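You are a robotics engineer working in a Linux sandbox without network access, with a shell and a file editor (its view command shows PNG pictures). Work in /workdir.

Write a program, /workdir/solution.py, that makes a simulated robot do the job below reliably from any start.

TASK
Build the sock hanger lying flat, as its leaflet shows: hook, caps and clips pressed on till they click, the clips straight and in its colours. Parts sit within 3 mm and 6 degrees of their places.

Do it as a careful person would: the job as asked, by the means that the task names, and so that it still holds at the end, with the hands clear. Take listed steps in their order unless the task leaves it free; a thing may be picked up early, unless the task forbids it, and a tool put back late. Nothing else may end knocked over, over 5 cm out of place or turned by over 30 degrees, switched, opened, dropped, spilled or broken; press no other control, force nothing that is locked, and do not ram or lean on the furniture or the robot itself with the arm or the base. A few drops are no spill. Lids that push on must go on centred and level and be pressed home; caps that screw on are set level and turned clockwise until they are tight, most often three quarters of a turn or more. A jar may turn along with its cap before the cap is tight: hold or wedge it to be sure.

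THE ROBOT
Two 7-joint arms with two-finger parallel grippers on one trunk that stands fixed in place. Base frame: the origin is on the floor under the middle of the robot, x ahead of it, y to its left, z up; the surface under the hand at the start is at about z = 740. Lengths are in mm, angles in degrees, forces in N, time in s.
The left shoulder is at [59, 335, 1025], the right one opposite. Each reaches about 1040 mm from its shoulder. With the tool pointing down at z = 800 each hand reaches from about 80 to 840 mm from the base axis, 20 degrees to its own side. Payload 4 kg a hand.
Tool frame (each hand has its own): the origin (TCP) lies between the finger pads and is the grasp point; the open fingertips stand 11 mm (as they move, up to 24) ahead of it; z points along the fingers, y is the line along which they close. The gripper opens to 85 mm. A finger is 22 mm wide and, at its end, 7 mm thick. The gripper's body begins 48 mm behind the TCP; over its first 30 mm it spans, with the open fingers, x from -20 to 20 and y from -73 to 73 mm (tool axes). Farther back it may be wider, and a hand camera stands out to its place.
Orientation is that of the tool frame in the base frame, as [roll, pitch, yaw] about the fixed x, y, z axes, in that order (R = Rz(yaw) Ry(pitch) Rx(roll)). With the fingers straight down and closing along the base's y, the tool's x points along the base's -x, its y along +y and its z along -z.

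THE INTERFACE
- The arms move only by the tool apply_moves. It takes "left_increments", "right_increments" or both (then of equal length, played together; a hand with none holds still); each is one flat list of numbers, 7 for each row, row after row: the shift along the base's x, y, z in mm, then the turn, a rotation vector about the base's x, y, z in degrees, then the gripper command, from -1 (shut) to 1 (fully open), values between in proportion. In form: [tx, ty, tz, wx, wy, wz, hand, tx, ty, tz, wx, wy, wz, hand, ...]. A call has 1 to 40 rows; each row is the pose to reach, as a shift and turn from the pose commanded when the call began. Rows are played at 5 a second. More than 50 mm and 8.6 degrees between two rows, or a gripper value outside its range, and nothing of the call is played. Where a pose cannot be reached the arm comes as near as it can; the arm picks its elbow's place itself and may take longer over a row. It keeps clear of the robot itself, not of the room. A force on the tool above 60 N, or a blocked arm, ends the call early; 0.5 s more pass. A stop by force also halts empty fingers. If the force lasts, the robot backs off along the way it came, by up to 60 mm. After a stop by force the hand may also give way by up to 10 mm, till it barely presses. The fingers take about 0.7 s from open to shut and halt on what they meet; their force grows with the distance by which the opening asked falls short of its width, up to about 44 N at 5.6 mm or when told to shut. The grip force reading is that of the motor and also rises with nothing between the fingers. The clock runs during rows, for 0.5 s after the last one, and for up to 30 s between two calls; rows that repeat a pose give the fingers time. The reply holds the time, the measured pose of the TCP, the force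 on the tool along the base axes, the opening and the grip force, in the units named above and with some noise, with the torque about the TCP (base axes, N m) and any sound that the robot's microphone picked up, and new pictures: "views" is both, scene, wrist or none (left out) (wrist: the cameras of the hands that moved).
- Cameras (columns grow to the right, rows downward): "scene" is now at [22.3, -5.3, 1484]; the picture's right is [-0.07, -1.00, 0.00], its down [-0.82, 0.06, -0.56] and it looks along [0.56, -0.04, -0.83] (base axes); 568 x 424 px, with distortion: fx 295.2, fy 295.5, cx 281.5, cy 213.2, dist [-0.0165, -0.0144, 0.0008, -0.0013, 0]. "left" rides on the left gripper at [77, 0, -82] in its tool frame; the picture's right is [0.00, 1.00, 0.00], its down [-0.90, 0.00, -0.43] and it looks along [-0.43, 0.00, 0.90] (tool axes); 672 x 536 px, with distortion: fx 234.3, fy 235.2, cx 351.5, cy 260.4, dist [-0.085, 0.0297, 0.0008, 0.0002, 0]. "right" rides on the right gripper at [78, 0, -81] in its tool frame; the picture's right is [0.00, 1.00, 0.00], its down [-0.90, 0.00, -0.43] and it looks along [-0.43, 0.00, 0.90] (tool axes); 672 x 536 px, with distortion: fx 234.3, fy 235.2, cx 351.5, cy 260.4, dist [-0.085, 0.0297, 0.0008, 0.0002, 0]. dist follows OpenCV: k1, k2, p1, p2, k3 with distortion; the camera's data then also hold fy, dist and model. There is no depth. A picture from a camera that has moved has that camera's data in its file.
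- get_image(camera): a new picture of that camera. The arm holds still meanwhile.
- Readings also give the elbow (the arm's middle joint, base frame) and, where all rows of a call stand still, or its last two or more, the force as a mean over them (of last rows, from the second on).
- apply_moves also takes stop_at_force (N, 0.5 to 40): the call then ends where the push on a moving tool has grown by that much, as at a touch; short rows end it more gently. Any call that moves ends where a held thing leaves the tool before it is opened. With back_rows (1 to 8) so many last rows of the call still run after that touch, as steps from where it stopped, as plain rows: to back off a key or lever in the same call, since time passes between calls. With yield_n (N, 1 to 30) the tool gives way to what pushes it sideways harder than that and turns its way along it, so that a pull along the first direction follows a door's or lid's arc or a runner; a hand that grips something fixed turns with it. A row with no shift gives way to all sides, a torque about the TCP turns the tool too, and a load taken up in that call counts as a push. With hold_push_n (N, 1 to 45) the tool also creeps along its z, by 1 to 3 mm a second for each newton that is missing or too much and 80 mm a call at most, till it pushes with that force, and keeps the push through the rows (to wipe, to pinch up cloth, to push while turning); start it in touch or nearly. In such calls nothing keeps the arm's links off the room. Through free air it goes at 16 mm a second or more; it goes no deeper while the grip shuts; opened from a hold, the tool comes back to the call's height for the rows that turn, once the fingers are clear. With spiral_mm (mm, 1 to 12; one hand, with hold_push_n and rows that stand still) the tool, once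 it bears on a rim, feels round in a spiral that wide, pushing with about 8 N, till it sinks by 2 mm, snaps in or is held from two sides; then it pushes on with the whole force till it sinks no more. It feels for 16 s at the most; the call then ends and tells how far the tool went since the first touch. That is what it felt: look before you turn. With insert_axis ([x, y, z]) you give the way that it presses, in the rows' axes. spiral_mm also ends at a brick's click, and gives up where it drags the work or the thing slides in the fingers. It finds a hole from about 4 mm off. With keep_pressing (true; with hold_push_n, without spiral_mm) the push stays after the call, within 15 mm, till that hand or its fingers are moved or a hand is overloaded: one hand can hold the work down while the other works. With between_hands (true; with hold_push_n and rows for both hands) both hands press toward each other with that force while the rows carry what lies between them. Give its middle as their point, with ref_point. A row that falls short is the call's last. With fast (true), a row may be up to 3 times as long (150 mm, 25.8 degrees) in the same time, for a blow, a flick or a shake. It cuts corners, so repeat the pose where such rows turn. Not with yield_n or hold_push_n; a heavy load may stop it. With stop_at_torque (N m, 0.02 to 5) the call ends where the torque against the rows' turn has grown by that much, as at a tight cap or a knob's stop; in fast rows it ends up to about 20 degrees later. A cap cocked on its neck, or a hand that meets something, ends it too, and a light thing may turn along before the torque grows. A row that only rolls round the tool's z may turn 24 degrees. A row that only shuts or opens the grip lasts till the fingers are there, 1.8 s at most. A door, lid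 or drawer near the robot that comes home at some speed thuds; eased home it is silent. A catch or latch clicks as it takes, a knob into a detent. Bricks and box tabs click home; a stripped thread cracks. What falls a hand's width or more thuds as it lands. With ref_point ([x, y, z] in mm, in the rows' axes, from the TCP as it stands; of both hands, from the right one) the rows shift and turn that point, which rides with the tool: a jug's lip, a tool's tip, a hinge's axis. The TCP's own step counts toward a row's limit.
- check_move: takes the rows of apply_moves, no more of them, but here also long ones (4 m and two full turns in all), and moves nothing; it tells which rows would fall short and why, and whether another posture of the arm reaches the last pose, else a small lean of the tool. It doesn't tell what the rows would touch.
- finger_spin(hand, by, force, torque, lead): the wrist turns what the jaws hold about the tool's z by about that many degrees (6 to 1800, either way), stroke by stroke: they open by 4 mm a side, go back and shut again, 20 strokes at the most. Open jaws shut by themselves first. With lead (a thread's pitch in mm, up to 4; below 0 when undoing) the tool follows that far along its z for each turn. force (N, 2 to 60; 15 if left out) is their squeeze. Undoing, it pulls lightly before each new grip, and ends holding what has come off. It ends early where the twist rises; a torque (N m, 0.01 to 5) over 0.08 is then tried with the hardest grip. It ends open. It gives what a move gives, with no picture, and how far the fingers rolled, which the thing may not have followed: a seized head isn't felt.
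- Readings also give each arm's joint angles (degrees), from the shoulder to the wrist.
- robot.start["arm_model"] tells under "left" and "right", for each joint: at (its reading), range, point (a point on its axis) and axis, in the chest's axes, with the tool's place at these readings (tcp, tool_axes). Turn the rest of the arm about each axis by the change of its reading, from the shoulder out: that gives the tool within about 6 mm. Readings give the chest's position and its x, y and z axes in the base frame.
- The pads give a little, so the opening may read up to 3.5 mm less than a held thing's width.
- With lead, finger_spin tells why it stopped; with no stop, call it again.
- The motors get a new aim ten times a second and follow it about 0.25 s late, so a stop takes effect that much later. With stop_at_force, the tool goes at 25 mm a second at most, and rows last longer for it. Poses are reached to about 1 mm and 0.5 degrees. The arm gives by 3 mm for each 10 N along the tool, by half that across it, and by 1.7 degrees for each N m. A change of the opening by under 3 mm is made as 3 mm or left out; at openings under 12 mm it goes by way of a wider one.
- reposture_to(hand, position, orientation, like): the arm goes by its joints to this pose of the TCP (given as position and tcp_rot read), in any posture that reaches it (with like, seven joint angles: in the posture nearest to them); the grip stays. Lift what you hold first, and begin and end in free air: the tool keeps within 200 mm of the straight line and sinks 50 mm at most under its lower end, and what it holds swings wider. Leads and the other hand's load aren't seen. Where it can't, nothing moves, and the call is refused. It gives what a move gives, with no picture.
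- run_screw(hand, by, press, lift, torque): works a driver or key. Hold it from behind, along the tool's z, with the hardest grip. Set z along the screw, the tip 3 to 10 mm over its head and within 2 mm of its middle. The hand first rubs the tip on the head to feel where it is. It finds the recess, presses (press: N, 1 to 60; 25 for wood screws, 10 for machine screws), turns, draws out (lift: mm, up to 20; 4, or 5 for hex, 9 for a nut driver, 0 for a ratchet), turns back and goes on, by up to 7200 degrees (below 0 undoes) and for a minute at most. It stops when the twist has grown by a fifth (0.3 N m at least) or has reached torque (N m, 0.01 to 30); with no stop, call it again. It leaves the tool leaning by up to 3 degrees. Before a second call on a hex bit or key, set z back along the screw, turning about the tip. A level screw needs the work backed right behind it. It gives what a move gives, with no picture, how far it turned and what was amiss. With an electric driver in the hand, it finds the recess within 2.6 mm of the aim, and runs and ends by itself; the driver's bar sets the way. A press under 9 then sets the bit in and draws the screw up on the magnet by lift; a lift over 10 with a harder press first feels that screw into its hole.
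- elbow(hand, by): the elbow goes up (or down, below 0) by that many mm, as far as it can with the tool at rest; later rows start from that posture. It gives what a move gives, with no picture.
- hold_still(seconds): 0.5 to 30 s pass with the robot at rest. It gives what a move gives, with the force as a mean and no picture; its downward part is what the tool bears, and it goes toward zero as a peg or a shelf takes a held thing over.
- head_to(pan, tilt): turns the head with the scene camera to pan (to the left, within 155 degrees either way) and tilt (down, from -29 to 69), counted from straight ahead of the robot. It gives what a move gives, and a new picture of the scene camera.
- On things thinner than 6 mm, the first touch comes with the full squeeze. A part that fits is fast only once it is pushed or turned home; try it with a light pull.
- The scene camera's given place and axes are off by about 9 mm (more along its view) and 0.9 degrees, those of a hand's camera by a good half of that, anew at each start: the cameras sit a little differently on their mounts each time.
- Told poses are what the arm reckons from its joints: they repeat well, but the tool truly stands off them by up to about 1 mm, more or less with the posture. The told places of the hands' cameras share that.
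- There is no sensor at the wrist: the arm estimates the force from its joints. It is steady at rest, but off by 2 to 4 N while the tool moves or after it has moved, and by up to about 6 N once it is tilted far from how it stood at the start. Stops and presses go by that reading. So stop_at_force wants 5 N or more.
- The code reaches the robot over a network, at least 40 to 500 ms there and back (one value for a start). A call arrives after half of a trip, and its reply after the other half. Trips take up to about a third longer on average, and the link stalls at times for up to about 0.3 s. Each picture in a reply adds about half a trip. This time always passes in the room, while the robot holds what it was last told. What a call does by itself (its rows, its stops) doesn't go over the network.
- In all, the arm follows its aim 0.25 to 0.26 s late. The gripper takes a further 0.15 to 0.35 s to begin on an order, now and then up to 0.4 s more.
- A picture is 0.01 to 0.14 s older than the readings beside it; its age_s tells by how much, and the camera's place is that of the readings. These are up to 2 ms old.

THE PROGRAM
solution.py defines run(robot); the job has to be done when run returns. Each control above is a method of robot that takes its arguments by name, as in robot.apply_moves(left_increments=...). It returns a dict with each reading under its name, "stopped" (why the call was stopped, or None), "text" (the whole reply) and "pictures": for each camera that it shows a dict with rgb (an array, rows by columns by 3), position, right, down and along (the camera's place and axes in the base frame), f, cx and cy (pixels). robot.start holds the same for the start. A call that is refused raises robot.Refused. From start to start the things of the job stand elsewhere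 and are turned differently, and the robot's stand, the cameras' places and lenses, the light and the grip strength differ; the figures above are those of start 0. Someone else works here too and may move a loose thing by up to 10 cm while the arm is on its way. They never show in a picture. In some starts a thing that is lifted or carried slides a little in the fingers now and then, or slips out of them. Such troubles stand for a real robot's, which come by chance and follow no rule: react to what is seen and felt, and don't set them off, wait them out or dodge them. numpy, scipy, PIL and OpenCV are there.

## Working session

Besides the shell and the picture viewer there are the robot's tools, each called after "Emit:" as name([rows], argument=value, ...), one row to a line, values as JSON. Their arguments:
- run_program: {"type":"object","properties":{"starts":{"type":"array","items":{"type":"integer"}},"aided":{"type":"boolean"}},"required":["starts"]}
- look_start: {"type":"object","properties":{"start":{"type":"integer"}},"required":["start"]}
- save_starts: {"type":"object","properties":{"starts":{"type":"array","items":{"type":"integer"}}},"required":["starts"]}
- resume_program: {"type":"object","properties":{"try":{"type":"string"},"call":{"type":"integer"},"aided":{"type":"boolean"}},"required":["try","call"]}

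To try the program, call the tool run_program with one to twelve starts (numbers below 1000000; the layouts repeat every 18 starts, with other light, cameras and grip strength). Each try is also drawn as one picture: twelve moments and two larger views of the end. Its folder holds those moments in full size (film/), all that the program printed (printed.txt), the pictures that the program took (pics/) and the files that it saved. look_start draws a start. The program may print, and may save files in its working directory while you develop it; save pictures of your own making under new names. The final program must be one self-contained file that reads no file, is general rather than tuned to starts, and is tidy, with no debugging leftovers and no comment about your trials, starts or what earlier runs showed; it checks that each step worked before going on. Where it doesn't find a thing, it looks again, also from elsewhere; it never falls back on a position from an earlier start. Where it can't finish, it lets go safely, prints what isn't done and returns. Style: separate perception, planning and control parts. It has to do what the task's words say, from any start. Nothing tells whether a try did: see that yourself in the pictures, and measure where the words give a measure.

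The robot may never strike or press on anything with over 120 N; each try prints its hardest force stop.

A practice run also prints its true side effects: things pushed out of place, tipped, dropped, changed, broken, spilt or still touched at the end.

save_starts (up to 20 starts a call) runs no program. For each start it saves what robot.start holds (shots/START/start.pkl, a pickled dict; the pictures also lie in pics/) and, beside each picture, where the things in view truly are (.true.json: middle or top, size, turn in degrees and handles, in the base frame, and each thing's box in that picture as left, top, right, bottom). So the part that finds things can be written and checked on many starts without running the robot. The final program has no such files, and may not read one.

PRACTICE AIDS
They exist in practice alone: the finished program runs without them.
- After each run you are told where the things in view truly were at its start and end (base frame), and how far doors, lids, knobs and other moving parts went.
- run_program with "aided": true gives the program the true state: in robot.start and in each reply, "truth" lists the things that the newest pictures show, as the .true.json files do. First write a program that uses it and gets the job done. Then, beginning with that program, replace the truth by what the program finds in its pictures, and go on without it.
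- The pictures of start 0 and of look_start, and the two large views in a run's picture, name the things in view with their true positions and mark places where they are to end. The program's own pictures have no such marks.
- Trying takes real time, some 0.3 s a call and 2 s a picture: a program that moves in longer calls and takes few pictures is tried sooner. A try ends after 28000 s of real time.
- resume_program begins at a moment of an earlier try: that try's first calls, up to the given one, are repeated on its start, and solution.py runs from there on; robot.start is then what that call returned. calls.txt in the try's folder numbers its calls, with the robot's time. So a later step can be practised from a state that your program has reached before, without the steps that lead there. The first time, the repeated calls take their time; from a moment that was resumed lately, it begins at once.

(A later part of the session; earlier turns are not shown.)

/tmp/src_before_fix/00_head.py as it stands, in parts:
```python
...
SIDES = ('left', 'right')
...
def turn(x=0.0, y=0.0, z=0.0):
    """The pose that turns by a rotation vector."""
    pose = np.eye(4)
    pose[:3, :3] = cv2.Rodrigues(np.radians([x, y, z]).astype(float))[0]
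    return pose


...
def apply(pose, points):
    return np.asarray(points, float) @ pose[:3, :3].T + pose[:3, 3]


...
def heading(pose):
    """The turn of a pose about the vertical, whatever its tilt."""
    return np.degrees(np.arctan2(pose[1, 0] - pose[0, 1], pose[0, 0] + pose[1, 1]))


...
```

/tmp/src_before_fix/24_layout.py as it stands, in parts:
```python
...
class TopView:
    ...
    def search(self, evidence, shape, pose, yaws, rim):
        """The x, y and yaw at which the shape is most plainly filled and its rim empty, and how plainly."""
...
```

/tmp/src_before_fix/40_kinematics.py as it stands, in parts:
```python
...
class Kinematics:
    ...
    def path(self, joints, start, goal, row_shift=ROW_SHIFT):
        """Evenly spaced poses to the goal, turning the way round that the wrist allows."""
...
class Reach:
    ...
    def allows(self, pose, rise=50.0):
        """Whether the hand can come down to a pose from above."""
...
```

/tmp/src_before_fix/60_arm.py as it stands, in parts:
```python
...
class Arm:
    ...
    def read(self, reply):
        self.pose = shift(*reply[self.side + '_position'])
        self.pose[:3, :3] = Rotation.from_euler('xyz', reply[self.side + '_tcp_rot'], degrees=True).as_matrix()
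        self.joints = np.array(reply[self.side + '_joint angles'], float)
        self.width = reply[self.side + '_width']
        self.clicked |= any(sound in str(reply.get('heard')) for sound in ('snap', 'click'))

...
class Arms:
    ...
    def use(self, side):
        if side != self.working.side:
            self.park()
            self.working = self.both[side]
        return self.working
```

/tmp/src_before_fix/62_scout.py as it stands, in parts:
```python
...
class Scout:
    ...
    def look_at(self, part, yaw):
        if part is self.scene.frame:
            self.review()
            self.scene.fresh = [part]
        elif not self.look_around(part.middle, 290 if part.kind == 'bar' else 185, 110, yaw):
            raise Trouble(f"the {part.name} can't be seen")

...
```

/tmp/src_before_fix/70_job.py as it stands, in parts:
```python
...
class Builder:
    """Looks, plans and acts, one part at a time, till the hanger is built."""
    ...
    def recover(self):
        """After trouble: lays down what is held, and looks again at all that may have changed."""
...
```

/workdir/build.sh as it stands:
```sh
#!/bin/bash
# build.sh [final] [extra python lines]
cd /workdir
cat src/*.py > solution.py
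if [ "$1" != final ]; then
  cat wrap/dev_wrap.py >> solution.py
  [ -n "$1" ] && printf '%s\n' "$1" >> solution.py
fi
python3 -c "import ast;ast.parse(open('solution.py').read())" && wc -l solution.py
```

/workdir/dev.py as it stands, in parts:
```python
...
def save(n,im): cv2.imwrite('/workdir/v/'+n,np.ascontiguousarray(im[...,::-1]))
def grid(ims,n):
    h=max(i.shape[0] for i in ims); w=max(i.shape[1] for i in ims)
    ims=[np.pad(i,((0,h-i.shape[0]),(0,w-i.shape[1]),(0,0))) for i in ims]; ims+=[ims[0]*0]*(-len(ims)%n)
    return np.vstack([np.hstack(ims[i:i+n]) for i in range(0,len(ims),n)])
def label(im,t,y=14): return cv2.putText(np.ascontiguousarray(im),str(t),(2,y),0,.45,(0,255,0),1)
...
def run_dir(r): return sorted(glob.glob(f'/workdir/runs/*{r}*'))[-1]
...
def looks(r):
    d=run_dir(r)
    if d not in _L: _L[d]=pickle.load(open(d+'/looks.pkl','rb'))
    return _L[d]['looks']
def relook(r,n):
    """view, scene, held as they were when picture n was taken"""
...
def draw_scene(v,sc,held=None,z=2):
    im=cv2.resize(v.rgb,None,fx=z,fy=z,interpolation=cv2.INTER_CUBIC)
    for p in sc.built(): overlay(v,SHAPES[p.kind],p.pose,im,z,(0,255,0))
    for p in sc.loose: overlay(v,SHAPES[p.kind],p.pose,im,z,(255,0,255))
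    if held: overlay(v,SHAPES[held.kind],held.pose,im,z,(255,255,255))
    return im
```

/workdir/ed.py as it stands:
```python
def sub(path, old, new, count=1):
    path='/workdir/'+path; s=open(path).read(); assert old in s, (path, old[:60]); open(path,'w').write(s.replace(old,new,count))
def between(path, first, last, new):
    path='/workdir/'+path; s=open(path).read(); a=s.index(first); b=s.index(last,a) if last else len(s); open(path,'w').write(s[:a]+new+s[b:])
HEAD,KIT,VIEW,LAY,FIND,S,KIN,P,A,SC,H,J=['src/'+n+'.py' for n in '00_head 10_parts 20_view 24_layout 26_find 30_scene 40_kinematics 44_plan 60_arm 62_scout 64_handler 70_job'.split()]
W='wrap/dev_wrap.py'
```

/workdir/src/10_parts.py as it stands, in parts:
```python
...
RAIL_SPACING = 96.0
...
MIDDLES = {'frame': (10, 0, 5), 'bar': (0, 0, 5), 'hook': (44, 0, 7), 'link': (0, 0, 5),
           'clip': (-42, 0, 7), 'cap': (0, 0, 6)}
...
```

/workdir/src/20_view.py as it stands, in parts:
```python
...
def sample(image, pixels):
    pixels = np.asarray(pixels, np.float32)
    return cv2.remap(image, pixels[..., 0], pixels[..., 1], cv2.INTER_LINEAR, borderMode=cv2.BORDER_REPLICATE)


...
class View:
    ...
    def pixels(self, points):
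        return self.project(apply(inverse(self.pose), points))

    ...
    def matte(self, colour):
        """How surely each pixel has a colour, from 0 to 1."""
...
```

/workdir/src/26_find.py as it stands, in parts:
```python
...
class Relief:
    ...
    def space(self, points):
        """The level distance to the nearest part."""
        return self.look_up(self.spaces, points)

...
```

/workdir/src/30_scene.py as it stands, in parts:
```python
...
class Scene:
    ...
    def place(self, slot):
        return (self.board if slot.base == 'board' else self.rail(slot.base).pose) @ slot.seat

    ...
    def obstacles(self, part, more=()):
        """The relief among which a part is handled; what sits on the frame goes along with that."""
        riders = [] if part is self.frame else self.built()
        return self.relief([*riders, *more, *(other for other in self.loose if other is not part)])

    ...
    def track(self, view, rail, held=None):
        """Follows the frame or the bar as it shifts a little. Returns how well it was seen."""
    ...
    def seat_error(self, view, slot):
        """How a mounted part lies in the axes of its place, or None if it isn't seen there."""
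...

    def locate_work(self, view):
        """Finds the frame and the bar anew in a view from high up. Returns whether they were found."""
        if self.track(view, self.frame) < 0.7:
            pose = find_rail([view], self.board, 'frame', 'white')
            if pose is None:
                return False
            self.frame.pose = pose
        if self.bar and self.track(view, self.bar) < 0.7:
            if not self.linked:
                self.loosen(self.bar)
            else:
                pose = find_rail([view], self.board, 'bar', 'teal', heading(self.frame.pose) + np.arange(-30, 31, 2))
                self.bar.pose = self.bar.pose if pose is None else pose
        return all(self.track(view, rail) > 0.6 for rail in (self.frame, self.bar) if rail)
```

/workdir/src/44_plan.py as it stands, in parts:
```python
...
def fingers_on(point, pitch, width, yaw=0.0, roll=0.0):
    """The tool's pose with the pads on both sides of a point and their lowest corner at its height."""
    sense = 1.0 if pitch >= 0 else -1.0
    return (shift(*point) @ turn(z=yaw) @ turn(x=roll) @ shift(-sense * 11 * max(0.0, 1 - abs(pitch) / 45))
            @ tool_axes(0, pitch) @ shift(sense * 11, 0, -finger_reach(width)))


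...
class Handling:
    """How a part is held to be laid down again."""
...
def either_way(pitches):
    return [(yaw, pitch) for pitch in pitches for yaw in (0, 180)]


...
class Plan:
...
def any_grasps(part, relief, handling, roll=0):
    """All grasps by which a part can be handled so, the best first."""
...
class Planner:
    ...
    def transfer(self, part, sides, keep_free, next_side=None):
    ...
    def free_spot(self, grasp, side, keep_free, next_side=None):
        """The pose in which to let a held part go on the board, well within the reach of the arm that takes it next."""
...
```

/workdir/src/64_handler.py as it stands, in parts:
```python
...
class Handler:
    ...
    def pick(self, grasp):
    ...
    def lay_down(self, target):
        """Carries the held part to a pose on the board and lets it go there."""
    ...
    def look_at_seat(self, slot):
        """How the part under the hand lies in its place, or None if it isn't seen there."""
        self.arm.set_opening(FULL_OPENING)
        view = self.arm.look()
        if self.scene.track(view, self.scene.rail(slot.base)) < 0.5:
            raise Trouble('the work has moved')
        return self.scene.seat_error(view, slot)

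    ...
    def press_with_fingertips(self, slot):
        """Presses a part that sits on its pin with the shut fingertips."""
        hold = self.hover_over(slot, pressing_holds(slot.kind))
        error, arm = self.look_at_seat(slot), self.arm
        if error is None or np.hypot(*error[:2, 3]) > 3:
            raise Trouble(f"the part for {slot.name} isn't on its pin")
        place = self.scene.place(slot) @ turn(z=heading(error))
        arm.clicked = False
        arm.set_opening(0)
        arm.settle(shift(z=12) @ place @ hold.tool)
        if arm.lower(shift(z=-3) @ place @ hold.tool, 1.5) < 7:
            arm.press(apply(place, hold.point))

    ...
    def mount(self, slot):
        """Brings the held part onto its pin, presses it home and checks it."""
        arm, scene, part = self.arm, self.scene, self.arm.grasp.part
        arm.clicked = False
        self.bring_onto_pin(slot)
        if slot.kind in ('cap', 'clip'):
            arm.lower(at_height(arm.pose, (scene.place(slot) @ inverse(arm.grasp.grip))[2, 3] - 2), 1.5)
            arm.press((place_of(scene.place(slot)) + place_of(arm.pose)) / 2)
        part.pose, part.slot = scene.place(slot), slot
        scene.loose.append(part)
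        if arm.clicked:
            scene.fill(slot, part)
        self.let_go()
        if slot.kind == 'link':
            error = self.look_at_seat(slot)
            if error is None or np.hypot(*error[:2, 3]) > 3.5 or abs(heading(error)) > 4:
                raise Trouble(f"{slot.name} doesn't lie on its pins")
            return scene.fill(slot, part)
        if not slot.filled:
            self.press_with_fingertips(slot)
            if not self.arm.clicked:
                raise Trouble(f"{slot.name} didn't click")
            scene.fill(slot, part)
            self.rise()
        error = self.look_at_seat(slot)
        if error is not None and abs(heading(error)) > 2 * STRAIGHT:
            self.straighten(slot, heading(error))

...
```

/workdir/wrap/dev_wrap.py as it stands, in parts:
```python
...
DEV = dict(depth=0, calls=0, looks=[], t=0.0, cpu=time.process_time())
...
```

```bash
cd /workdir && ./lg 019_start5 3950 3982; cat > /tmp/q.py <<'EOF'
import sys; sys.path.insert(0,'/workdir')
from dev import *
import re
ims=[]
for run,line in (('019_start5',3978),('019_start5',3821),('019_start0',343),('019_start9',367)):
    L=open(run_dir(run)+'/log.txt').read().split('\n')[:line]
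    n=int([re.search(r'picture (\d+)',l).group(1) for l in L if 'picture' in l][-1])
    v,sc,h=relook(run,n); ims.append(label(v.rgb.copy(),f'{run} {n}'))
save('a.png',grid(ims,2))
EOF
python3 /tmp/q.py
```

```text
 #2170 3935s r 5 [552.3 -356.0 800.4 y29.2 p11.8 r0.2] F [ 0. -2. 2.] w28.0
 #2171 3937s r 7 [551.6 -355.8 777.1 y29.2 p11.8 r0.2] F [ 0. -1. -0.] w28.0 s8
 #2172 3939s r 1 [551.5 -355.7 777.2 y29.3 p12.0 r-0.3] F [-1. -0. 1.] w12.0
 #2173 3941s r 6 [551.8 -355.7 819.0 y29.3 p12.0 r-0.3] F [ 1. -3. 1.] w12.0
> mount <the right link>
 #2174 3943s r 8 [607.5 -259.7 809.0 y1.2 p12.0 r-0.1] F [-0. -2. 2.] w12.0
 #2175 picture 2176_right
 held grey link r0 [610.1 -260.3 782.6 h0.8 t3.5] s0.65 moved [ 0. -0.69 2.26] [-0.22 -3.46 -0.19]
 track frame 0.98 [694.0 -72.8 748.5 h1.3] moved [-0.4 0.4 0.0 h0.1]
 track bar 0.96 [600.3 -68.5 748.5 h2.8] moved [-1.3 0.4 0.0 h-0.0]
 > thread_link <the right link> 3
 #2176 3945s r 5 [652.2 -216.9 810.5 y1.6 p13.4 r-0.0] F [ 0. -0. 1.] w12.0
 > thread [652.2 -216.7 805.0 y1.8 p13.5 r-0.1] [652.2 -216.7 796.5 y1.8 p13.5 r-0.1] 3
 #2177 3946s r 2 [651.8 -216.8 804.7 y1.7 p13.7 r-0.3] F [-0. 0. 2.] w12.0
 #2178 3948s r 7 [652.5 -216.7 796.3 y1.7 p13.7 r-0.3] F [ 0. -1. 1.] w12.0 s8
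 < thread True (0.0s)
 > thread [646.0 -223.4 796.5 y1.8 p13.5 r-0.1] [648.4 -223.3 785.6 y1.8 p8.5 r-0.1] 6
 #2179 3948s r 2 [646.5 -223.0 796.7 y2.0 p13.5 r-0.0] F [ 1. -0. 2.] w12.0
 #2180 3950s r 5 [645.7 -223.8 797.3 y2.0 p13.5 r-0.0] F [ 0. -1. 1.] w12.0
 #2181 3952s r 9 [648.7 -223.2 789.5 y1.7 p8.1 r0.1] F [-2. -1. 8.] w12.0 s8
 < thread True (0.0s)
 #2182 3954s r 3 [649.1 -223.2 789.3 y1.7 p8.0 r0.1] F [-3. -2. 11.] w12.0 s8
 < thread_link True (0.1s)
 #2183 3955s r 1 [648.7 -223.4 789.2 y1.7 p7.8 r0.2] F [-1. -1. 2.] w20.8
 #2184 3957s r 6 [648.4 -222.7 810.7 y1.7 p8.2 r-0.1] F [ 0. -1. 0.] w20.8
 #2185 3959s r 1 [648.4 -222.7 810.6 y1.7 p8.2 r-0.2] F [ 0. -1. 0.] w85.2
 #2186 picture 2187_right
 track frame 0.95 [694.8 -72.9 748.5 h1.4] moved [0.8 -0.1 0.0 h0.1]
 seat the right link [-0.1 -0.2 0.0 h-0.8]
 > fill <the right link> grey link r0 [649.5 -223.9 758.5 h1.3] s0.67
< next_plan Plan(right G(black cap r0 [858.9 -236.8 739.5 h0.0] s0.98 tool[854.9 -236.8 767.8 y-0.0 p20.0 r-0.0] w16.0 o32.0) -> <the frame's right cap>) (0.1s)
> look_at black cap r0 [858.9 -236.8 739.5 h0.0] s0.98 -0.00
```

View /workdir/v/a.png

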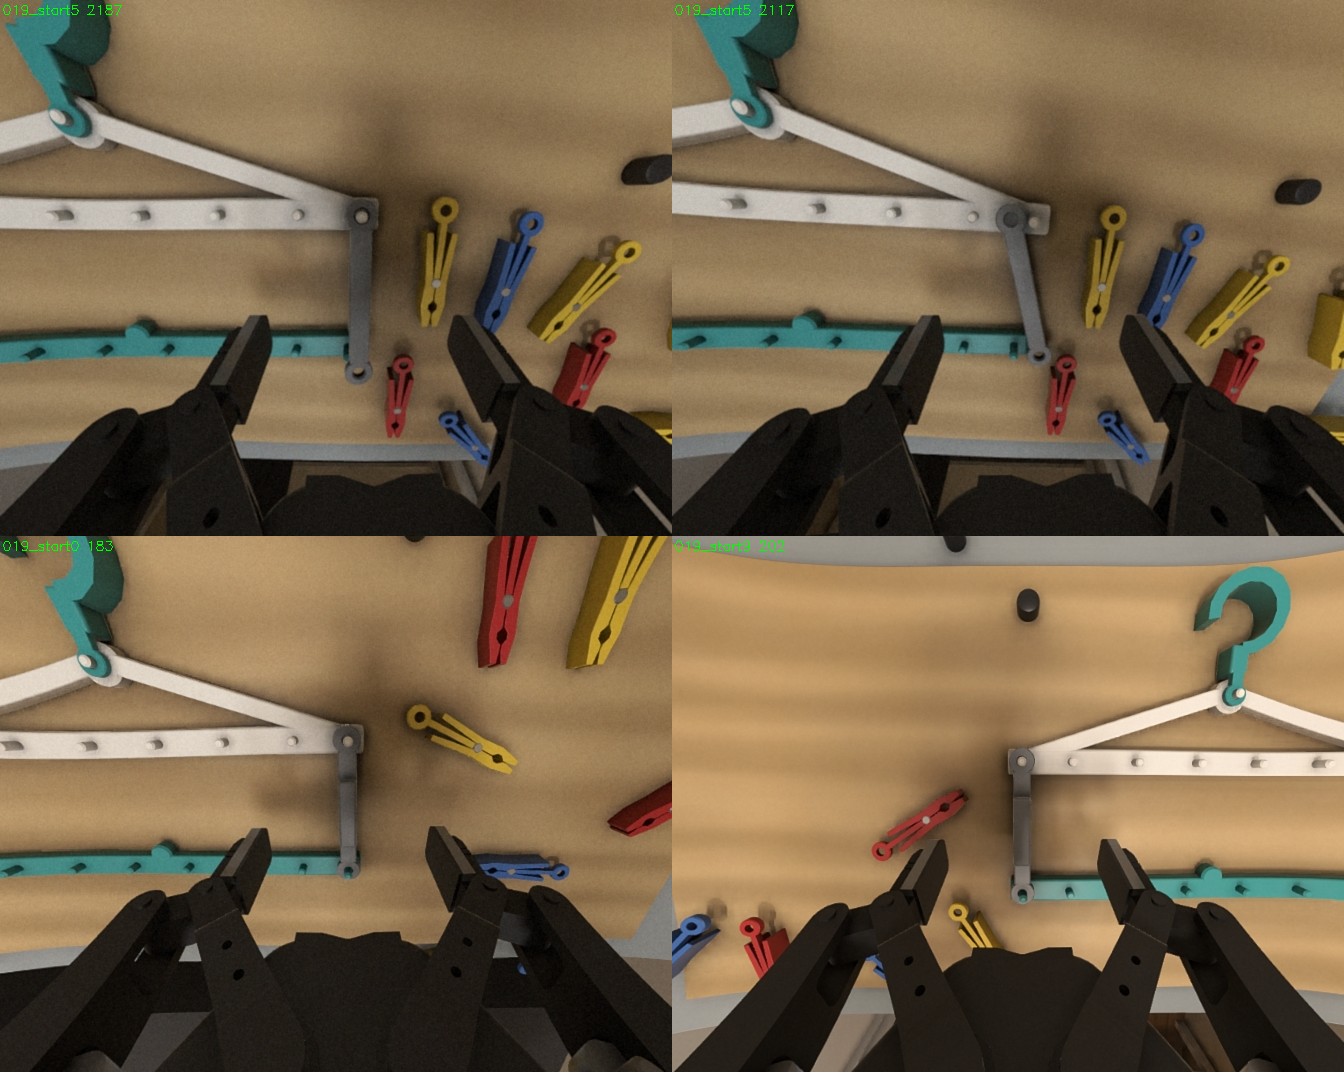

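```bash
cd /workdir && cat > /tmp/q.py <<'EOF'
import sys; sys.path.insert(0,'/workdir')
from dev import *
import re
for d in sorted(glob.glob('runs/01[5-9]*')):
    try: L=open(d+'/log.txt').read().split('\n')
    except: continue
    run=d.split('/')[-1]
    for i,l in enumerate(L):
        if '< thread_link True' in l:
            j=next((k for k in range(i,i+9) if k<len(L) and 'seat the' in L[k]),None)
            if j is None: continue
            n=int([re.search(r'picture (\d+)',x).group(1) for x in L[:j] if 'picture' in x][-1])
            goal=float(re.findall(r'\[[-\d.]+ [-\d.]+ ([\d.]+) ',[x for x in L[:i] if '> thread [' in x][-1])[1])-0.5
            z=float(re.search(r'\[[-\d.]+ [-\d.]+ ([\d.]+) ',L[i-1]).group(1))
            v,sc,h=relook(run,n); slot=[s for s in sc.slots if s.name in L[j]][0]
            sc.track(v,sc.frame); e=sc.seat_error(v,slot)
            t=None if e is None else sample(v.matte('teal'),v.pixels(apply(sc.place(slot)@e,[[[-48,0,q] for q in (7,8,9,10,11,12,13)]])))
            print(run,n,round(z-goal,1),None if e is None else (e[:2,3],round(heading(e),1)),t)
EOF
python3 /tmp/q.py
```

```text
018_start1 161 0.9 (array([-0.33,  0.2 ]), np.float64(-0.3)) [[1. 1. 1. 1. 1. 1. 1.]]
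018_start1 198 2.2 (array([ 0.1 , -0.56]), np.float64(0.9)) [[1. 1. 1. 1. 1. 1. 1.]]
018_start2 156 1.6 (array([-0.49,  0.93]), np.float64(-0.9)) [[1. 1. 1. 1. 1. 1. 1.]]
018_start2 191 0.7 (array([-0.29,  1.03]), np.float64(-0.6)) [[1. 1. 1. 1. 1. 1. 1.]]
019_start0 183 2.6 (array([-0.64,  0.54]), np.float64(-0.3)) [[1. 1. 1. 1. 1. 1. 1.]]
019_start0 214 3.5 (array([-0.78,  0.03]), np.float64(0.4)) [[1. 1. 1. 1. 1. 1. 1.]]
019_start3 160 2.2 (array([0.  , 0.74]), np.float64(-1.0)) [[1. 1. 1. 1. 1. 1. 1.]]
019_start3 192 2.0 (array([-0.49, -0.21]), np.float64(0.5)) [[1. 1. 1. 1. 1. 1. 1.]]
019_start4 143 0.9 (array([-0.18, -0.02]), np.float64(-0.7)) [[1. 1. 1. 1. 1. 1. 1.]]
019_start4 176 2.1 (array([-0.06, -0.54]), np.float64(0.6)) [[1. 1. 1. 1. 1. 1. 1.]]
019_start5 162 2.3 (array([-0.38, -0.28]), np.float64(0.8)) [[1. 1. 1. 1. 1. 1. 1.]]
019_start5 2117 1.1 None None
019_start5 2187 4.2 (array([ 0.  , -0.09]), np.float64(-0.5)) [[0. 0. 0. 0. 0. 0. 0.]]
019_start6 190 2.0 (array([-0.83, -0.51]), np.float64(0.4)) [[1. 1. 1. 1. 1. 1. 1.]]
019_start6 222 2.1 (array([ 0.37, -0.46]), np.float64(-0.0)) [[1. 1. 1. 1. 1. 1. 1.]]
019_start9 202 3.0 (array([0.32, 0.09]), np.float64(0.3)) [[1. 1. 1. 1. 1. 1. 1.]]
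019_start9 283 2.3 (array([-0.11,  0.56]), np.float64(-0.7)) [[1. 1. 1. 1. 1. 1. 1.]]
```

```bash
cd /workdir && cat > /tmp/e5.py <<'EOF'
from ed import *
sub(S,"    def locate_work(self, view):",'''    def lies_on_pins(self, view, slot, error):
        """Whether a link lies in its place, with the bar's pin standing up through its eye."""
        if error is None or np.hypot(*error[:2, 3]) > 3.5 or abs(heading(error)) > 4:
            return False
        pin = apply(self.place(slot) @ error, [[[-RAIL_SPACING / 2, 0, z] for z in range(7, 13)]])
        return sample(view.matte('teal'), view.pixels(pin)).mean() > 0.5

    def locate_work(self, view):''')
sub(H,'''        """How the part under the hand lies in its place, or None if it isn't seen there."""
''','''        """A picture of the part under the hand, and how that lies in its place: None if it isn't seen there."""
''')
sub(H,"        return self.scene.seat_error(view, slot)","        return view, self.scene.seat_error(view, slot)")
sub(H,"error, arm = self.look_at_seat(slot), self.arm","error, arm = self.look_at_seat(slot)[1], self.arm")
sub(H,"""            error = self.look_at_seat(slot)
            if error is None or np.hypot(*error[:2, 3]) > 3.5 or abs(heading(error)) > 4:
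""","""            view, error = self.look_at_seat(slot)
            if not scene.lies_on_pins(view, slot, error):
""")
sub(H,"        error = self.look_at_seat(slot)\n        if error is not None and abs","        error = self.look_at_seat(slot)[1]\n        if error is not None and abs")
EOF
python3 /tmp/e5.py; cat > wrap/exercise.py <<'EOF'
SPOIL={('clip',3):Handling(turn(y=115),3,[(-56,0)],[(0,58),(0,50),(0,66)],gap=18),
       ('link',2):Handling(turn(y=115),2,[(-12,0)],[(0,58),(0,50),(0,66)],gap=18),
       ('hook',1):Handling(turn(y=-115),1,[(52,0)],[(180,58),(180,50),(180,66)],gap=18),
       ('clip',1):Handling(turn(x=72),1,[(-52,0)],either_way((0,14,-14)),9.5),
       ('clip',2):Handling(turn(x=-72),2,[(-52,0)],either_way((0,14,-14)),9.5),
       ('link',1):Handling(turn(x=80),1,[(0,0)],either_way((0,14,-14)),8)}
def true_tilt(part):
    ts_=[t for t in DEV['looks'][-1]['truth'] or [] if t['name'].endswith(part.kind)]
    t=min(ts_,key=lambda t:np.linalg.norm(np.array(t['centre'])-part.middle),default=None)
    return t and (t.get('tilt',0),round(float(np.linalg.norm(np.array(t['centre'])-part.middle))))
def exercise(self):
    sc,pl=self.scene,self.planner
    def refresh(part):
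        m=part.middle; name=part.name
        self.scout.look_at(part,0)
        return min((p for p in sc.loose if p.name==name),key=lambda p:np.linalg.norm(p.middle-m))
    def do(part,make):
        for _ in range(3):
            plan=make(part)
            if plan is None: return None
            if plan.side==self.arms.working.side and part in sc.fresh: break
            self.arms.use(plan.side); part=refresh(part)
        if plan.target is None: return None
        self.handler.pick(plan.grasp); self.handler.lay_down(plan.target); m=part.middle
        part=refresh(part); P('RESULT',part.name,'meant',plan.grasp.handling.rest,'seen',part.rest,'truth',true_tilt(part),'off',round(float(np.linalg.norm(part.middle-m))))
        return part
    sides=lambda: sorted(SIDES,key=lambda s:s!=self.arms.working.side)
    def spoil(part,rest):
        for side in sides():
            for g in any_grasps(part,sc.obstacles(part),SPOIL[part.kind,rest]):
                if pl.reaches[side].allows(g.tool) and (t:=pl.free_spot(g,side,[])) is not None: return Plan(side,g,target=t)
    used=[]
    for kind,rest in TESTS:
        try:
            parts=sorted((p for p in sc.loose if p.kind==kind),key=lambda p:(p.rest==0,p in used))
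            part=next((p for p in parts if p.rest or spoil(p,rest)),None)
            P('TEST',kind,rest)
            if part is None:
                part=do(parts[0],lambda p:pl.transfer(p,sides(),[]))
            if part and part.rest==0: part=do(part,lambda p:spoil(p,rest))
            for _ in range(3):
                if part and part.rest: part=do(part,lambda p:pl.transfer(p,sides(),[]))
            used.append(part)
        except Trouble: self.recover()
Builder.build=exercise
EOF
./build.sh "$(cat wrap/exercise.py)
TESTS=[('clip',1),('clip',3),('link',1),('link',2),('hook',1),('clip',2),('clip',3)]"
```

```text
2591 solution.py
```

Emit:
run_program(starts=[0], aided=true)

```text
start 0: the program ran to its end; ended at 333 s after 169 calls; force stops 0; side effects: none; picture: runs/020_start0/film.png
truly, at the start (base frame, mm): white hanger frame middle [515.0, -15.0, 760.0], turned -90.0 degrees; teal hanger bar middle [329.0, -15.0, 760.0], turned -90.0 degrees; grey hanger link middle [610.0, 408.0, 755.0], turned -35.0 degrees; grey hanger link middle [555.0, -405.0, 755.0], turned -90.0 degrees; teal hanger hook middle [631.0, -113.0, 756.0], turned -53.0 degrees; black press cap middle [505.0, 447.0, 746.0], turned 147.0 degrees; black press cap middle [661.0, 118.0, 746.0], turned -161.0 degrees; black press cap middle [606.0, -205.0, 755.0], turned 31.0 degrees; black press cap middle [738.0, -378.0, 746.0], turned 84.0 degrees; red hanger clip middle [416.0, 39.0, 756.0], turned 10.0 degrees; yellow hanger clip middle [262.0, -233.0, 749.0], turned -78.0 degrees; blue hanger clip middle [425.0, 160.0, 756.0], turned -135.0 degrees; blue hanger clip middle [387.0, -307.0, 756.0], turned 175.0 degrees; yellow hanger clip middle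 [490.0, -242.0, 756.0], turned -25.0 degrees; red hanger clip middle [430.0, 360.0, 756.0], turned -90.0 degrees; blue hanger clip middle [301.0, -347.0, 756.0], turned 85.0 degrees
truly, at the end (base frame, mm): white hanger frame middle [559.0, -43.0, 760.0], turned -92.0 degrees; teal hanger bar middle [330.0, -15.0, 760.0], turned -90.0 degrees; grey hanger link middle [567.0, 382.0, 755.0], turned -120.0 degrees; grey hanger link middle [567.0, -399.0, 755.0], turned -60.0 degrees; teal hanger hook middle [571.0, 165.0, 756.0], turned -88.0 degrees; black press cap middle [505.0, 447.0, 746.0], turned 147.0 degrees; black press cap middle [661.0, 118.0, 746.0], turned -161.0 degrees; black press cap middle [606.0, -205.0, 755.0], turned 31.0 degrees; red hanger clip middle [416.0, 39.0, 756.0], turned 10.0 degrees; yellow hanger clip middle [577.0, 310.0, 756.0], turned -88.0 degrees; blue hanger clip middle [433.0, 164.0, 756.0], turned -90.0 degrees; blue hanger clip middle [387.0, -307.0, 756.0], turned 175.0 degrees; yellow hanger clip middle [576.0, -255.0, 756.0], turned -90.0 degrees; red hanger clip middle [430.0, 360.0, 756.0], turned -90.0 degrees; blue hanger clip middle [301.0, -347.0, 756.0], turned 85.0 degrees; red hanger clip middle [449.0, 286.0, 756.0], turned -157.0 degrees
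Not done: the frame, the hook, the bar, the left link, the right link, the frame's left cap, the frame's right cap, the bar's left cap, the bar's right cap, the frame's clip 1, the frame's clip 2, the frame's clip 3, the frame's clip 4, the frame's clip 5, the frame's clip 6, the bar's clip 1, the bar's clip 2, the bar's clip 3, the bar's clip 4, the bar's clip 5, the bar's clip 6
```

```bash
cd /workdir && ./lg 020 g "TEST|RESULT|TROUBLE|Trace|> pick|> lay" | cut -c1-150
```

```text
98:TEST clip 1
104:> pick G(blue clip r0 [448.4 135.7 h-44.5] s0.82 tool[430.2 153.5 776.4 y-44.5 p8.0 r-0.0] w18.0 o44.0)
109:> lay_down [465.8 164.9 h-0.0]
123:RESULT blue clip meant 0 seen 0 truth (0, 9) off 0
124:TEST clip 3
131:> pick G(yellow clip r2 [260.4 -199.0 h103.3 t90.0] s0.81 tool[265.4 -250.5 777.8 y103.3 p-14.0 r-0.0] w14.0 o40.0)
138:> lay_down [609.8 310.4 754.1 h-0.0 t33.7]
152:RESULT yellow clip meant 0 seen 0 truth (0, 9) off 0
153:TEST link 1
159:> pick G(grey link r0 [608.6 407.5 h54.5] s0.71 tool[607.8 406.3 776.5 y54.5 p8.0 r-0.0] w12.0 o38.0)
164:> lay_down [567.9 380.9 h-30.0]
178:RESULT grey link meant 0 seen 0 truth (0, 2) off 1
179:TEST link 2
186:> pick G(grey link r0 [554.3 -404.9 h-0.1] s0.82 tool[552.8 -404.9 776.5 y-0.1 p8.0 r-0.0] w12.0 o38.0)
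191:> lay_down [567.7 -399.1 h30.0]
205:RESULT grey link meant 0 seen 0 truth (0, 1) off 1
206:TEST hook 1
212:> pick G(teal hook r0 [601.8 -134.3 755.4 h37.5 t13.3] s0.84 tool[602.7 -135.9 786.2 y37.5 p8.0 r-0.0] w15.2 o41.2)
217:> lay_down [535.8 164.9 h-0.0]
231:RESULT teal hook meant 0 seen 0 truth (0, 8) off 1
232:TEST clip 2
238:> pick G(yellow clip r0 [503.7 -210.6 h64.7] s0.72 tool[492.8 -233.6 776.4 y64.7 p8.0 r-0.0] w18.0 o44.0)
243:> lay_down [609.7 -255.1 h-0.0]
257:RESULT yellow clip meant 0 seen 0 truth (0, 9) off 0
258:TEST clip 3
264:> pick G(yellow clip r0 [279.5 209.0 h168.3] s0.77 tool[345.4 195.4 775.9 y168.3 p50.0 r-0.0] w15.8 o41.8)
272:> lay_down [407.7 -145.7 763.1 y120.0 p-65.0 r0.0]
293:RESULT yellow clip meant 3 seen 0 truth (0, 80) off 84
```

```bash
cd /workdir && ./lg 020 131 152; ./lg 020 264 293; cat > /tmp/q.py <<'EOF'
import sys; sys.path.insert(0,'/workdir')
from dev import *
ns=[l['n'] for l in looks('020')][-3:]
ims=[]
for n in ns:
    v,sc,h=relook('020',n); ims.append(label(draw_scene(v,sc,h,1),n))
save('a.png',grid(ims,2))
EOF
python3 /tmp/q.py
```

```text
> pick G(yellow clip r2 [260.4 -199.0 h103.3 t90.0] s0.81 tool[265.4 -250.5 777.8 y103.3 p-14.0 r-0.0] w14.0 o40.0)
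 #72 140s l 14 [500.6 261.0 880.0 y0.1 p-0.0 r-0.1] F [-3. 1. 1.] w40.0
 #73 142s l reposture_to [500.4 260.9 879.7 y-0.2 p0.0 r0.1] F [-2. 1. 1.] w40.0
 #74 146s l 19 [265.8 -250.0 802.2 y103.6 p-14.1 r-0.2] F [-2. 0. 1.] w40.0
 #75 149s l 8 [265.0 -250.2 777.9 y103.6 p-14.1 r-0.2] F [-2. 1. 1.] w40.0 s8
 #76 150s l 1 [265.0 -250.3 778.2 y103.1 p-14.1 r-0.2] F [-2. -0. 1.] w13.9
 #77 152s l 7 [265.3 -250.1 830.0 y103.1 p-14.1 r-0.2] F [-3. 0. 0.] w13.9
> lay_down [609.8 310.4 754.1 h-0.0 t33.7]
 #78 157s l 21 [558.7 289.9 839.3 y7.6 p-9.0 r56.6] F [ 0. 0. -1.] w13.9
 #79 picture 080_left
 held yellow clip r2 [609.2 309.2 816.0 h-2.0 t33.8] s0.89 moved [-0.67 0.17 -1.97] [-0.28 1.61 -1.41]
 observe view80 [567.84 308.88 755.97] 100 (0.6s)
 #80 159s l 2 [560.3 289.3 798.3 y10.0 p-8.5 r56.7] F [-1. 0. 0.] w13.9
 #81 161s l 7 [560.2 289.7 777.0 y10.0 p-8.5 r56.7] F [0. 0. 0.] w13.9 s8
 #82 162s l 1 [560.0 289.7 777.7 y10.1 p-8.5 r56.8] F [-1. 1. 2.] w22.4
 #83 164s l 9 [565.8 271.6 839.7 y10.0 p-8.5 r56.7] F [-1. 2. 2.] w22.4
> look_at yellow clip r0 [610.1 309.4 h0.1] s0.81 0
 #84 167s l 10 [558.3 309.3 839.1 y0.0 p12.4 r0.2] F [-1. 1. 2.] w85.2
 #85 picture 086_left
 observe view86 [568.07 309.28 755.97] 110 (1.4s)
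 fresh yellow clip r0 [610.3 311.2 h2.1] s0.72 moved [ 0.21 1.83 -0. ]
RESULT yellow clip meant 0 seen 0 truth (0, 9) off 0
> pick G(yellow clip r0 [279.5 209.0 h168.3] s0.77 tool[345.4 195.4 775.9 y168.3 p50.0 r-0.0] w15.8 o41.8)
 #145 276s r 2 [311.2 200.0 880.0 y-0.0 p12.0 r-0.1] F [-1. 2. -1.] w42.0
 #146 280s r reposture_to [311.7 200.2 880.0 y-0.0 p11.9 r-0.0] F [-3. 0. -0.] w42.0
 #147 285s r 25 [343.3 195.0 817.0 y162.0 p48.6 r-0.2] F [-1. -1. -1.] w42.0
 #148 287s r 5 [345.5 195.1 799.9 y168.2 p50.3 r0.1] F [ 0. -1. 1.] w42.0
 #149 289s r 7 [345.5 195.3 775.7 y168.3 p49.8 r-0.0] F [-1. 1. -2.] w42.0 s8
 #150 291s r 1 [345.3 195.4 775.6 y168.3 p49.8 r-0.0] F [-1. 1. -2.] w16.0
 #151 292s r 6 [345.0 195.5 817.7 y168.3 p49.9 r0.1] F [-1. 1. -2.] w16.0
> lay_down [407.7 -145.7 763.1 y120.0 p-65.0 r0.0]
 #152 294s r 3 [344.4 195.2 880.3 y168.3 p49.9 r-0.0] F [ 0. -1. -2.] w16.0
 #153 298s r reposture_to [344.6 195.0 880.7 y168.7 p50.0 r-0.1] F [-2. 0. -2.] w16.0
 #154 300s r 2 [345.0 195.9 854.0 y167.9 p49.7 r0.4] F [-0. -1. -0.] w16.0
 #155 301s r 2 [345.5 196.0 879.9 y168.0 p49.7 r0.3] F [-2. -1. -3.] w16.0
 #156 302s r reposture_to [345.7 195.7 879.5 y167.9 p49.7 r0.4] F [-2. -0. -3.] w16.0
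 #157 309s r 30 [407.2 -73.8 862.5 y9.0 p-30.4 r0.3] F [-0. 1. -2.] w16.0
 #158 312s r 14 [433.9 -191.1 855.0 y-60.2 p-65.3 r0.2] F [-3. 0. -2.] w16.0
 #159 picture 160_right
 held yellow clip r0 [407.4 -144.9 806.0 h-60.6 t115.0] s0.89 moved [-0.25 -0.2 -0.87] [ 0.16 -0.08 -0.31]
 observe view160 [ 387.75 -111.09 755.97] 100 (0.5s)
 #160 314s r 2 [434.7 -191.4 835.1 y-59.6 p-65.2 r0.1] F [-1. -2. -1.] w16.0
 #161 316s r 7 [434.7 -191.8 813.6 y-59.9 p-65.0 r0.6] F [-0. -1. -0.] w16.0 s8
 #162 317s r 1 [434.7 -191.8 813.7 y-59.9 p-65.0 r0.6] F [-1. -1. -0.] w33.7
 #163 320s r 8 [444.1 -209.2 854.0 y-59.9 p-65.0 r0.6] F [-1. -0. -4.] w33.7
> look_at yellow clip r3 [409.6 -147.4 763.0 h0.0 t180.0] s0.77 0
 #164 324s r 19 [378.1 -111.2 838.9 y0.1 p11.6 r0.0] F [-1. -1. 1.] w85.2
 #165 picture 166_right
 observe view166 [ 388.72 -110.99 755.97] 110 (1.6s)
 new yellow clip r3 [415.8 -160.3 763.0 h-45.0 t180.0] s0.81
 gone yellow clip r3 [409.6 -147.4 763.0 h0.0 t180.0] s0.77
RESULT yellow clip meant 3 seen 0 truth (0, 80) off 84
```

View /workdir/v/a.png

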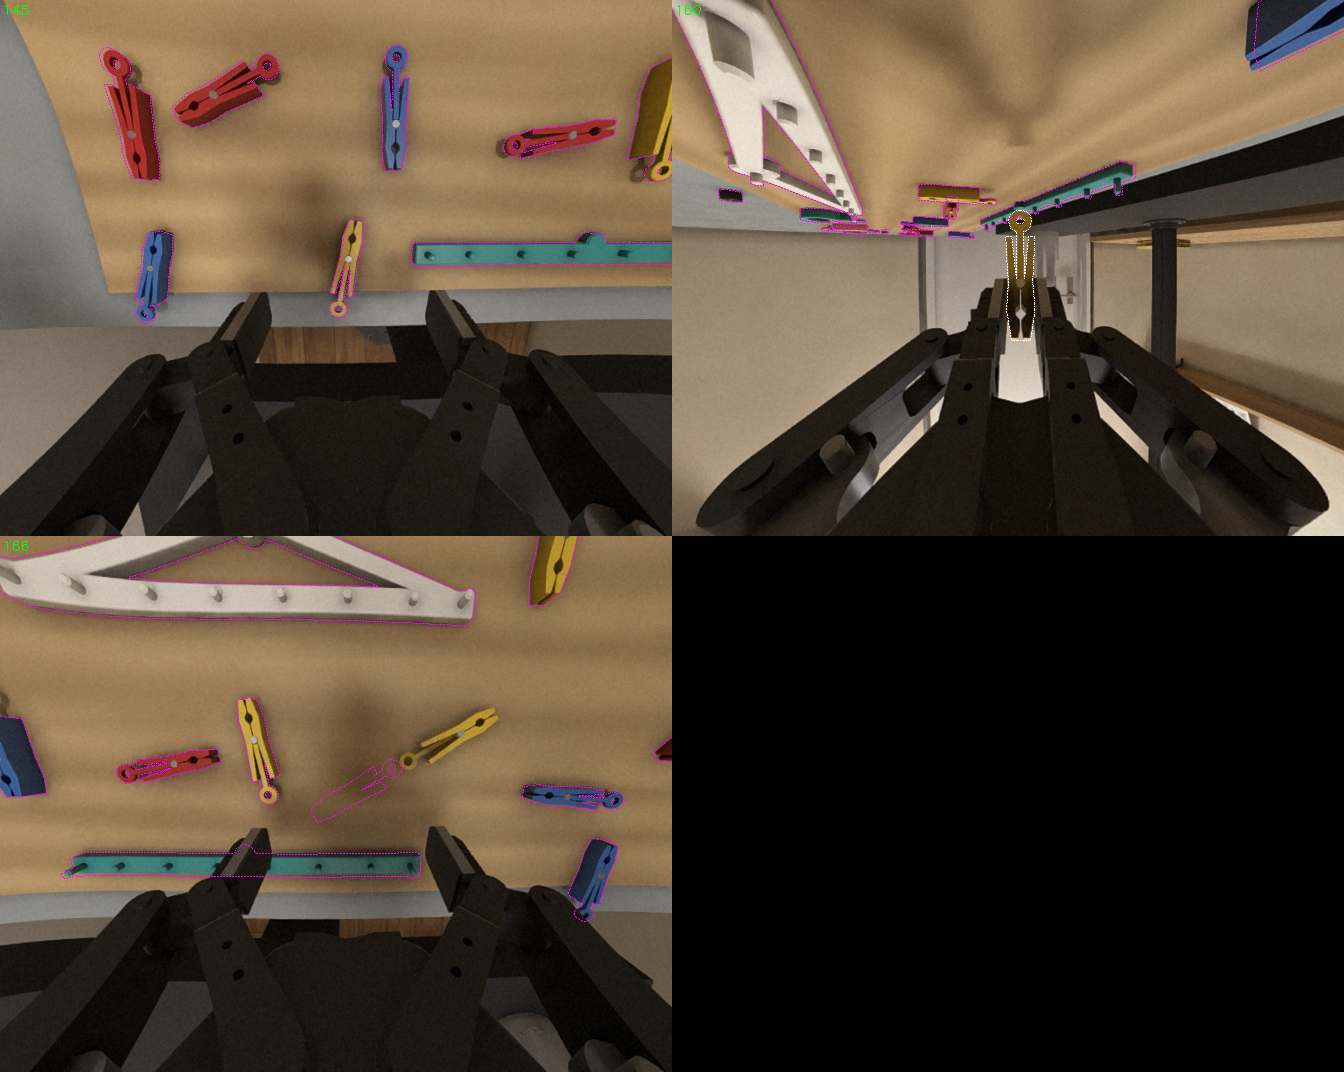

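```bash
cd /workdir && python3 - <<'EOF'
from ed import *
X='wrap/exercise.py'
between(X,"SPOIL={","def true_tilt",'''SPOIL={('clip',3):Handling(turn(z=180)@turn(y=115),3,[(-56,0)],[(0,58),(0,50),(0,66)],gap=18),
       ('link',2):Handling(turn(z=180)@turn(y=115),2,[(-12,0)],[(0,58),(0,50),(0,66)],gap=18),
       ('hook',1):Handling(turn(z=180)@turn(y=-115),1,[(52,0)],[(180,58),(180,50),(180,66)],gap=18),
       ('clip',1):Handling(turn(x=61),1,[(-52,0)],either_way((0,14,-14)),10),
       ('clip',2):Handling(turn(x=-61),2,[(-52,0)],either_way((0,14,-14)),10),
       ('link',1):Handling(turn(x=125),1,[(0,0)],either_way((0,14,-14)),8)}
_next_hold=next_hold
def next_hold(part):
    h=DEV.get('spoil')
    if not h: return _next_hold(part)
    return fingers_on(apply(part.pose,[*h.stations[0],MIDDLES[part.kind][2]]),h.leans[0][1],16,part.yaw+h.leans[0][0])
''')
between(X,"    used=[]","Builder.build=",'''    used=[]
    for kind,rests in TESTS:
        try:
            part=min((p for p in sc.loose if p.kind==kind),key=lambda p:(p.rest==0,p in used,-sc.obstacles(p).space(p.middle)))
            P('TEST',kind,rests)
            for rest in rests if part.rest==0 else ():
                if not spoil(part,rest):
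                    DEV['spoil']=SPOIL[kind,rest]; part=do(part,lambda p:pl.transfer(p,sides(),[])); DEV['spoil']=None
                part=do(part,lambda p:spoil(p,rest)) or part
            for _ in range(3):
                if part and part.rest: part=do(part,lambda p:pl.transfer(p,sides(),[]))
            used.append(part)
        except Trouble: DEV['spoil']=None; self.recover()
''')
EOF
./build.sh "$(cat wrap/exercise.py)
TESTS=[('clip',[1]),('clip',[3]),('link',[2]),('link',[2,1]),('hook',[1]),('clip',[2]),('clip',[1]),('clip',[3])]"
```

```text
2596 solution.py
```

Emit:
run_program(starts=[0,11], aided=true)

```text
start 0: the program ran to its end; ended at 732 s after 339 calls; force stops 0; side effects: none; picture: runs/021_start0/film.png
truly, at the start (base frame, mm): white hanger frame middle [515.0, -15.0, 760.0], turned -90.0 degrees; teal hanger bar middle [329.0, -15.0, 760.0], turned -90.0 degrees; grey hanger link middle [610.0, 408.0, 755.0], turned -35.0 degrees; grey hanger link middle [555.0, -405.0, 755.0], turned -90.0 degrees; teal hanger hook middle [631.0, -113.0, 756.0], turned -53.0 degrees; black press cap middle [505.0, 447.0, 746.0], turned 147.0 degrees; black press cap middle [661.0, 118.0, 746.0], turned -161.0 degrees; black press cap middle [606.0, -205.0, 755.0], turned 31.0 degrees; black press cap middle [738.0, -378.0, 746.0], turned 84.0 degrees; red hanger clip middle [416.0, 39.0, 756.0], turned 10.0 degrees; yellow hanger clip middle [262.0, -233.0, 749.0], turned -78.0 degrees; blue hanger clip middle [425.0, 160.0, 756.0], turned -135.0 degrees; blue hanger clip middle [387.0, -307.0, 756.0], turned 175.0 degrees; yellow hanger clip middle [490.0, -242.0, 756.0], turned -25.0 degrees; red hanger clip middle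 [430.0, 360.0, 756.0], turned -90.0 degrees; blue hanger clip middle [301.0, -347.0, 756.0], turned 85.0 degrees
truly, at the end (base frame, mm): white hanger frame middle [516.0, -15.0, 760.0], turned -90.0 degrees; teal hanger bar middle [330.0, -15.0, 760.0], turned -90.0 degrees; grey hanger link middle [591.0, 102.0, 755.0], turned 178.0 degrees; grey hanger link middle [580.0, -290.0, 755.0], turned 28.0 degrees; teal hanger hook middle [574.0, -121.0, 756.0], turned -142.0 degrees; black press cap middle [505.0, 447.0, 746.0], turned 147.0 degrees; black press cap middle [661.0, 118.0, 746.0], turned -161.0 degrees; black press cap middle [606.0, -205.0, 755.0], turned 31.0 degrees; red hanger clip middle [416.0, 39.0, 756.0], turned 10.0 degrees; yellow hanger clip middle [577.0, 309.0, 756.0], turned -86.0 degrees; blue hanger clip middle [425.0, 160.0, 756.0], turned -135.0 degrees; blue hanger clip middle [532.0, -324.0, 756.0], turned 178.0 degrees; yellow hanger clip middle [490.0, -242.0, 756.0], turned -25.0 degrees; red hanger clip middle [430.0, 360.0, 756.0], turned -90.0 degrees; blue hanger clip middle [503.0, -401.0, 756.0], turned 92.0 degrees; red hanger clip middle [449.0, 286.0, 756.0], turned -157.0 degrees
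Not done: the frame, the hook, the bar, the left link, the right link, the frame's left cap, the frame's right cap, the bar's left cap, the bar's right cap, the frame's clip 1, the frame's clip 2, the frame's clip 3, the frame's clip 4, the frame's clip 5, the frame's clip 6, the bar's clip 1, the bar's clip 2, the bar's clip 3, the bar's clip 4, the bar's clip 5, the bar's clip 6

start 11: the program ran to its end; ended at 787 s after 366 calls; force stops 0; side effects: none; picture: runs/021_start11/film.png
truly, at the start (base frame, mm): white hanger frame middle [615.0, -65.0, 760.0], turned -90.0 degrees; teal hanger bar middle [429.0, -65.0, 760.0], turned -90.0 degrees; grey hanger link middle [635.0, 223.0, 755.0], turned -27.0 degrees; grey hanger link middle [685.0, -491.0, 755.0], turned -12.0 degrees; teal hanger hook middle [705.0, -319.0, 756.0], turned -120.0 degrees; black press cap middle [683.0, 106.0, 755.0], turned 109.0 degrees; black press cap middle [713.0, 223.0, 755.0], turned -40.0 degrees; black press cap middle [751.0, -68.0, 746.0], turned 177.0 degrees; black press cap middle [754.0, -442.0, 746.0], turned -154.0 degrees; red hanger clip middle [431.0, 300.0, 756.0], turned 110.0 degrees; yellow hanger clip middle [585.0, -297.0, 756.0], turned 163.0 degrees; blue hanger clip middle [515.0, 127.0, 756.0], turned 73.0 degrees; blue hanger clip middle [566.0, -370.0, 756.0], turned -77.0 degrees; yellow hanger clip middle [579.0, -490.0, 756.0], turned 164.0 degrees; red hanger clip middle [388.0, 385.0, 753.0], turned -122.0 degrees; blue hanger clip middle [441.0, -270.0, 756.0], turned -102.0 degrees
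truly, at the end (base frame, mm): white hanger frame middle [616.0, -65.0, 760.0], turned -90.0 degrees; teal hanger bar middle [430.0, -65.0, 760.0], turned -90.0 degrees; grey hanger link middle [635.0, 223.0, 755.0], turned -27.0 degrees; grey hanger link middle [469.0, -301.0, 765.0], turned 94.0 degrees; teal hanger hook middle [672.0, -214.0, 756.0], turned -169.0 degrees; black press cap middle [683.0, 106.0, 755.0], turned 109.0 degrees; black press cap middle [713.0, 223.0, 755.0], turned -40.0 degrees; black press cap middle [751.0, -68.0, 746.0], turned 177.0 degrees; black press cap middle [754.0, -442.0, 746.0], turned -154.0 degrees; red hanger clip middle [431.0, 300.0, 756.0], turned 110.0 degrees; yellow hanger clip middle [585.0, -297.0, 756.0], turned 163.0 degrees; blue hanger clip middle [515.0, 127.0, 756.0], turned 74.0 degrees; blue hanger clip middle [566.0, -370.0, 756.0], turned -77.0 degrees; yellow hanger clip middle [555.0, -446.0, 756.0], turned 149.0 degrees; red hanger clip middle [604.0, 292.0, 756.0], turned -33.0 degrees; blue hanger clip middle [441.0, -269.0, 756.0], turned -103.0 degrees
Not done: the frame, the hook, the bar, the left link, the right link, the frame's left cap, the frame's right cap, the bar's left cap, the bar's right cap, the frame's clip 1, the frame's clip 2, the frame's clip 3, the frame's clip 4, the frame's clip 5, the frame's clip 6, the bar's clip 1, the bar's clip 2, the bar's clip 3, the bar's clip 4, the bar's clip 5, the bar's clip 6
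```

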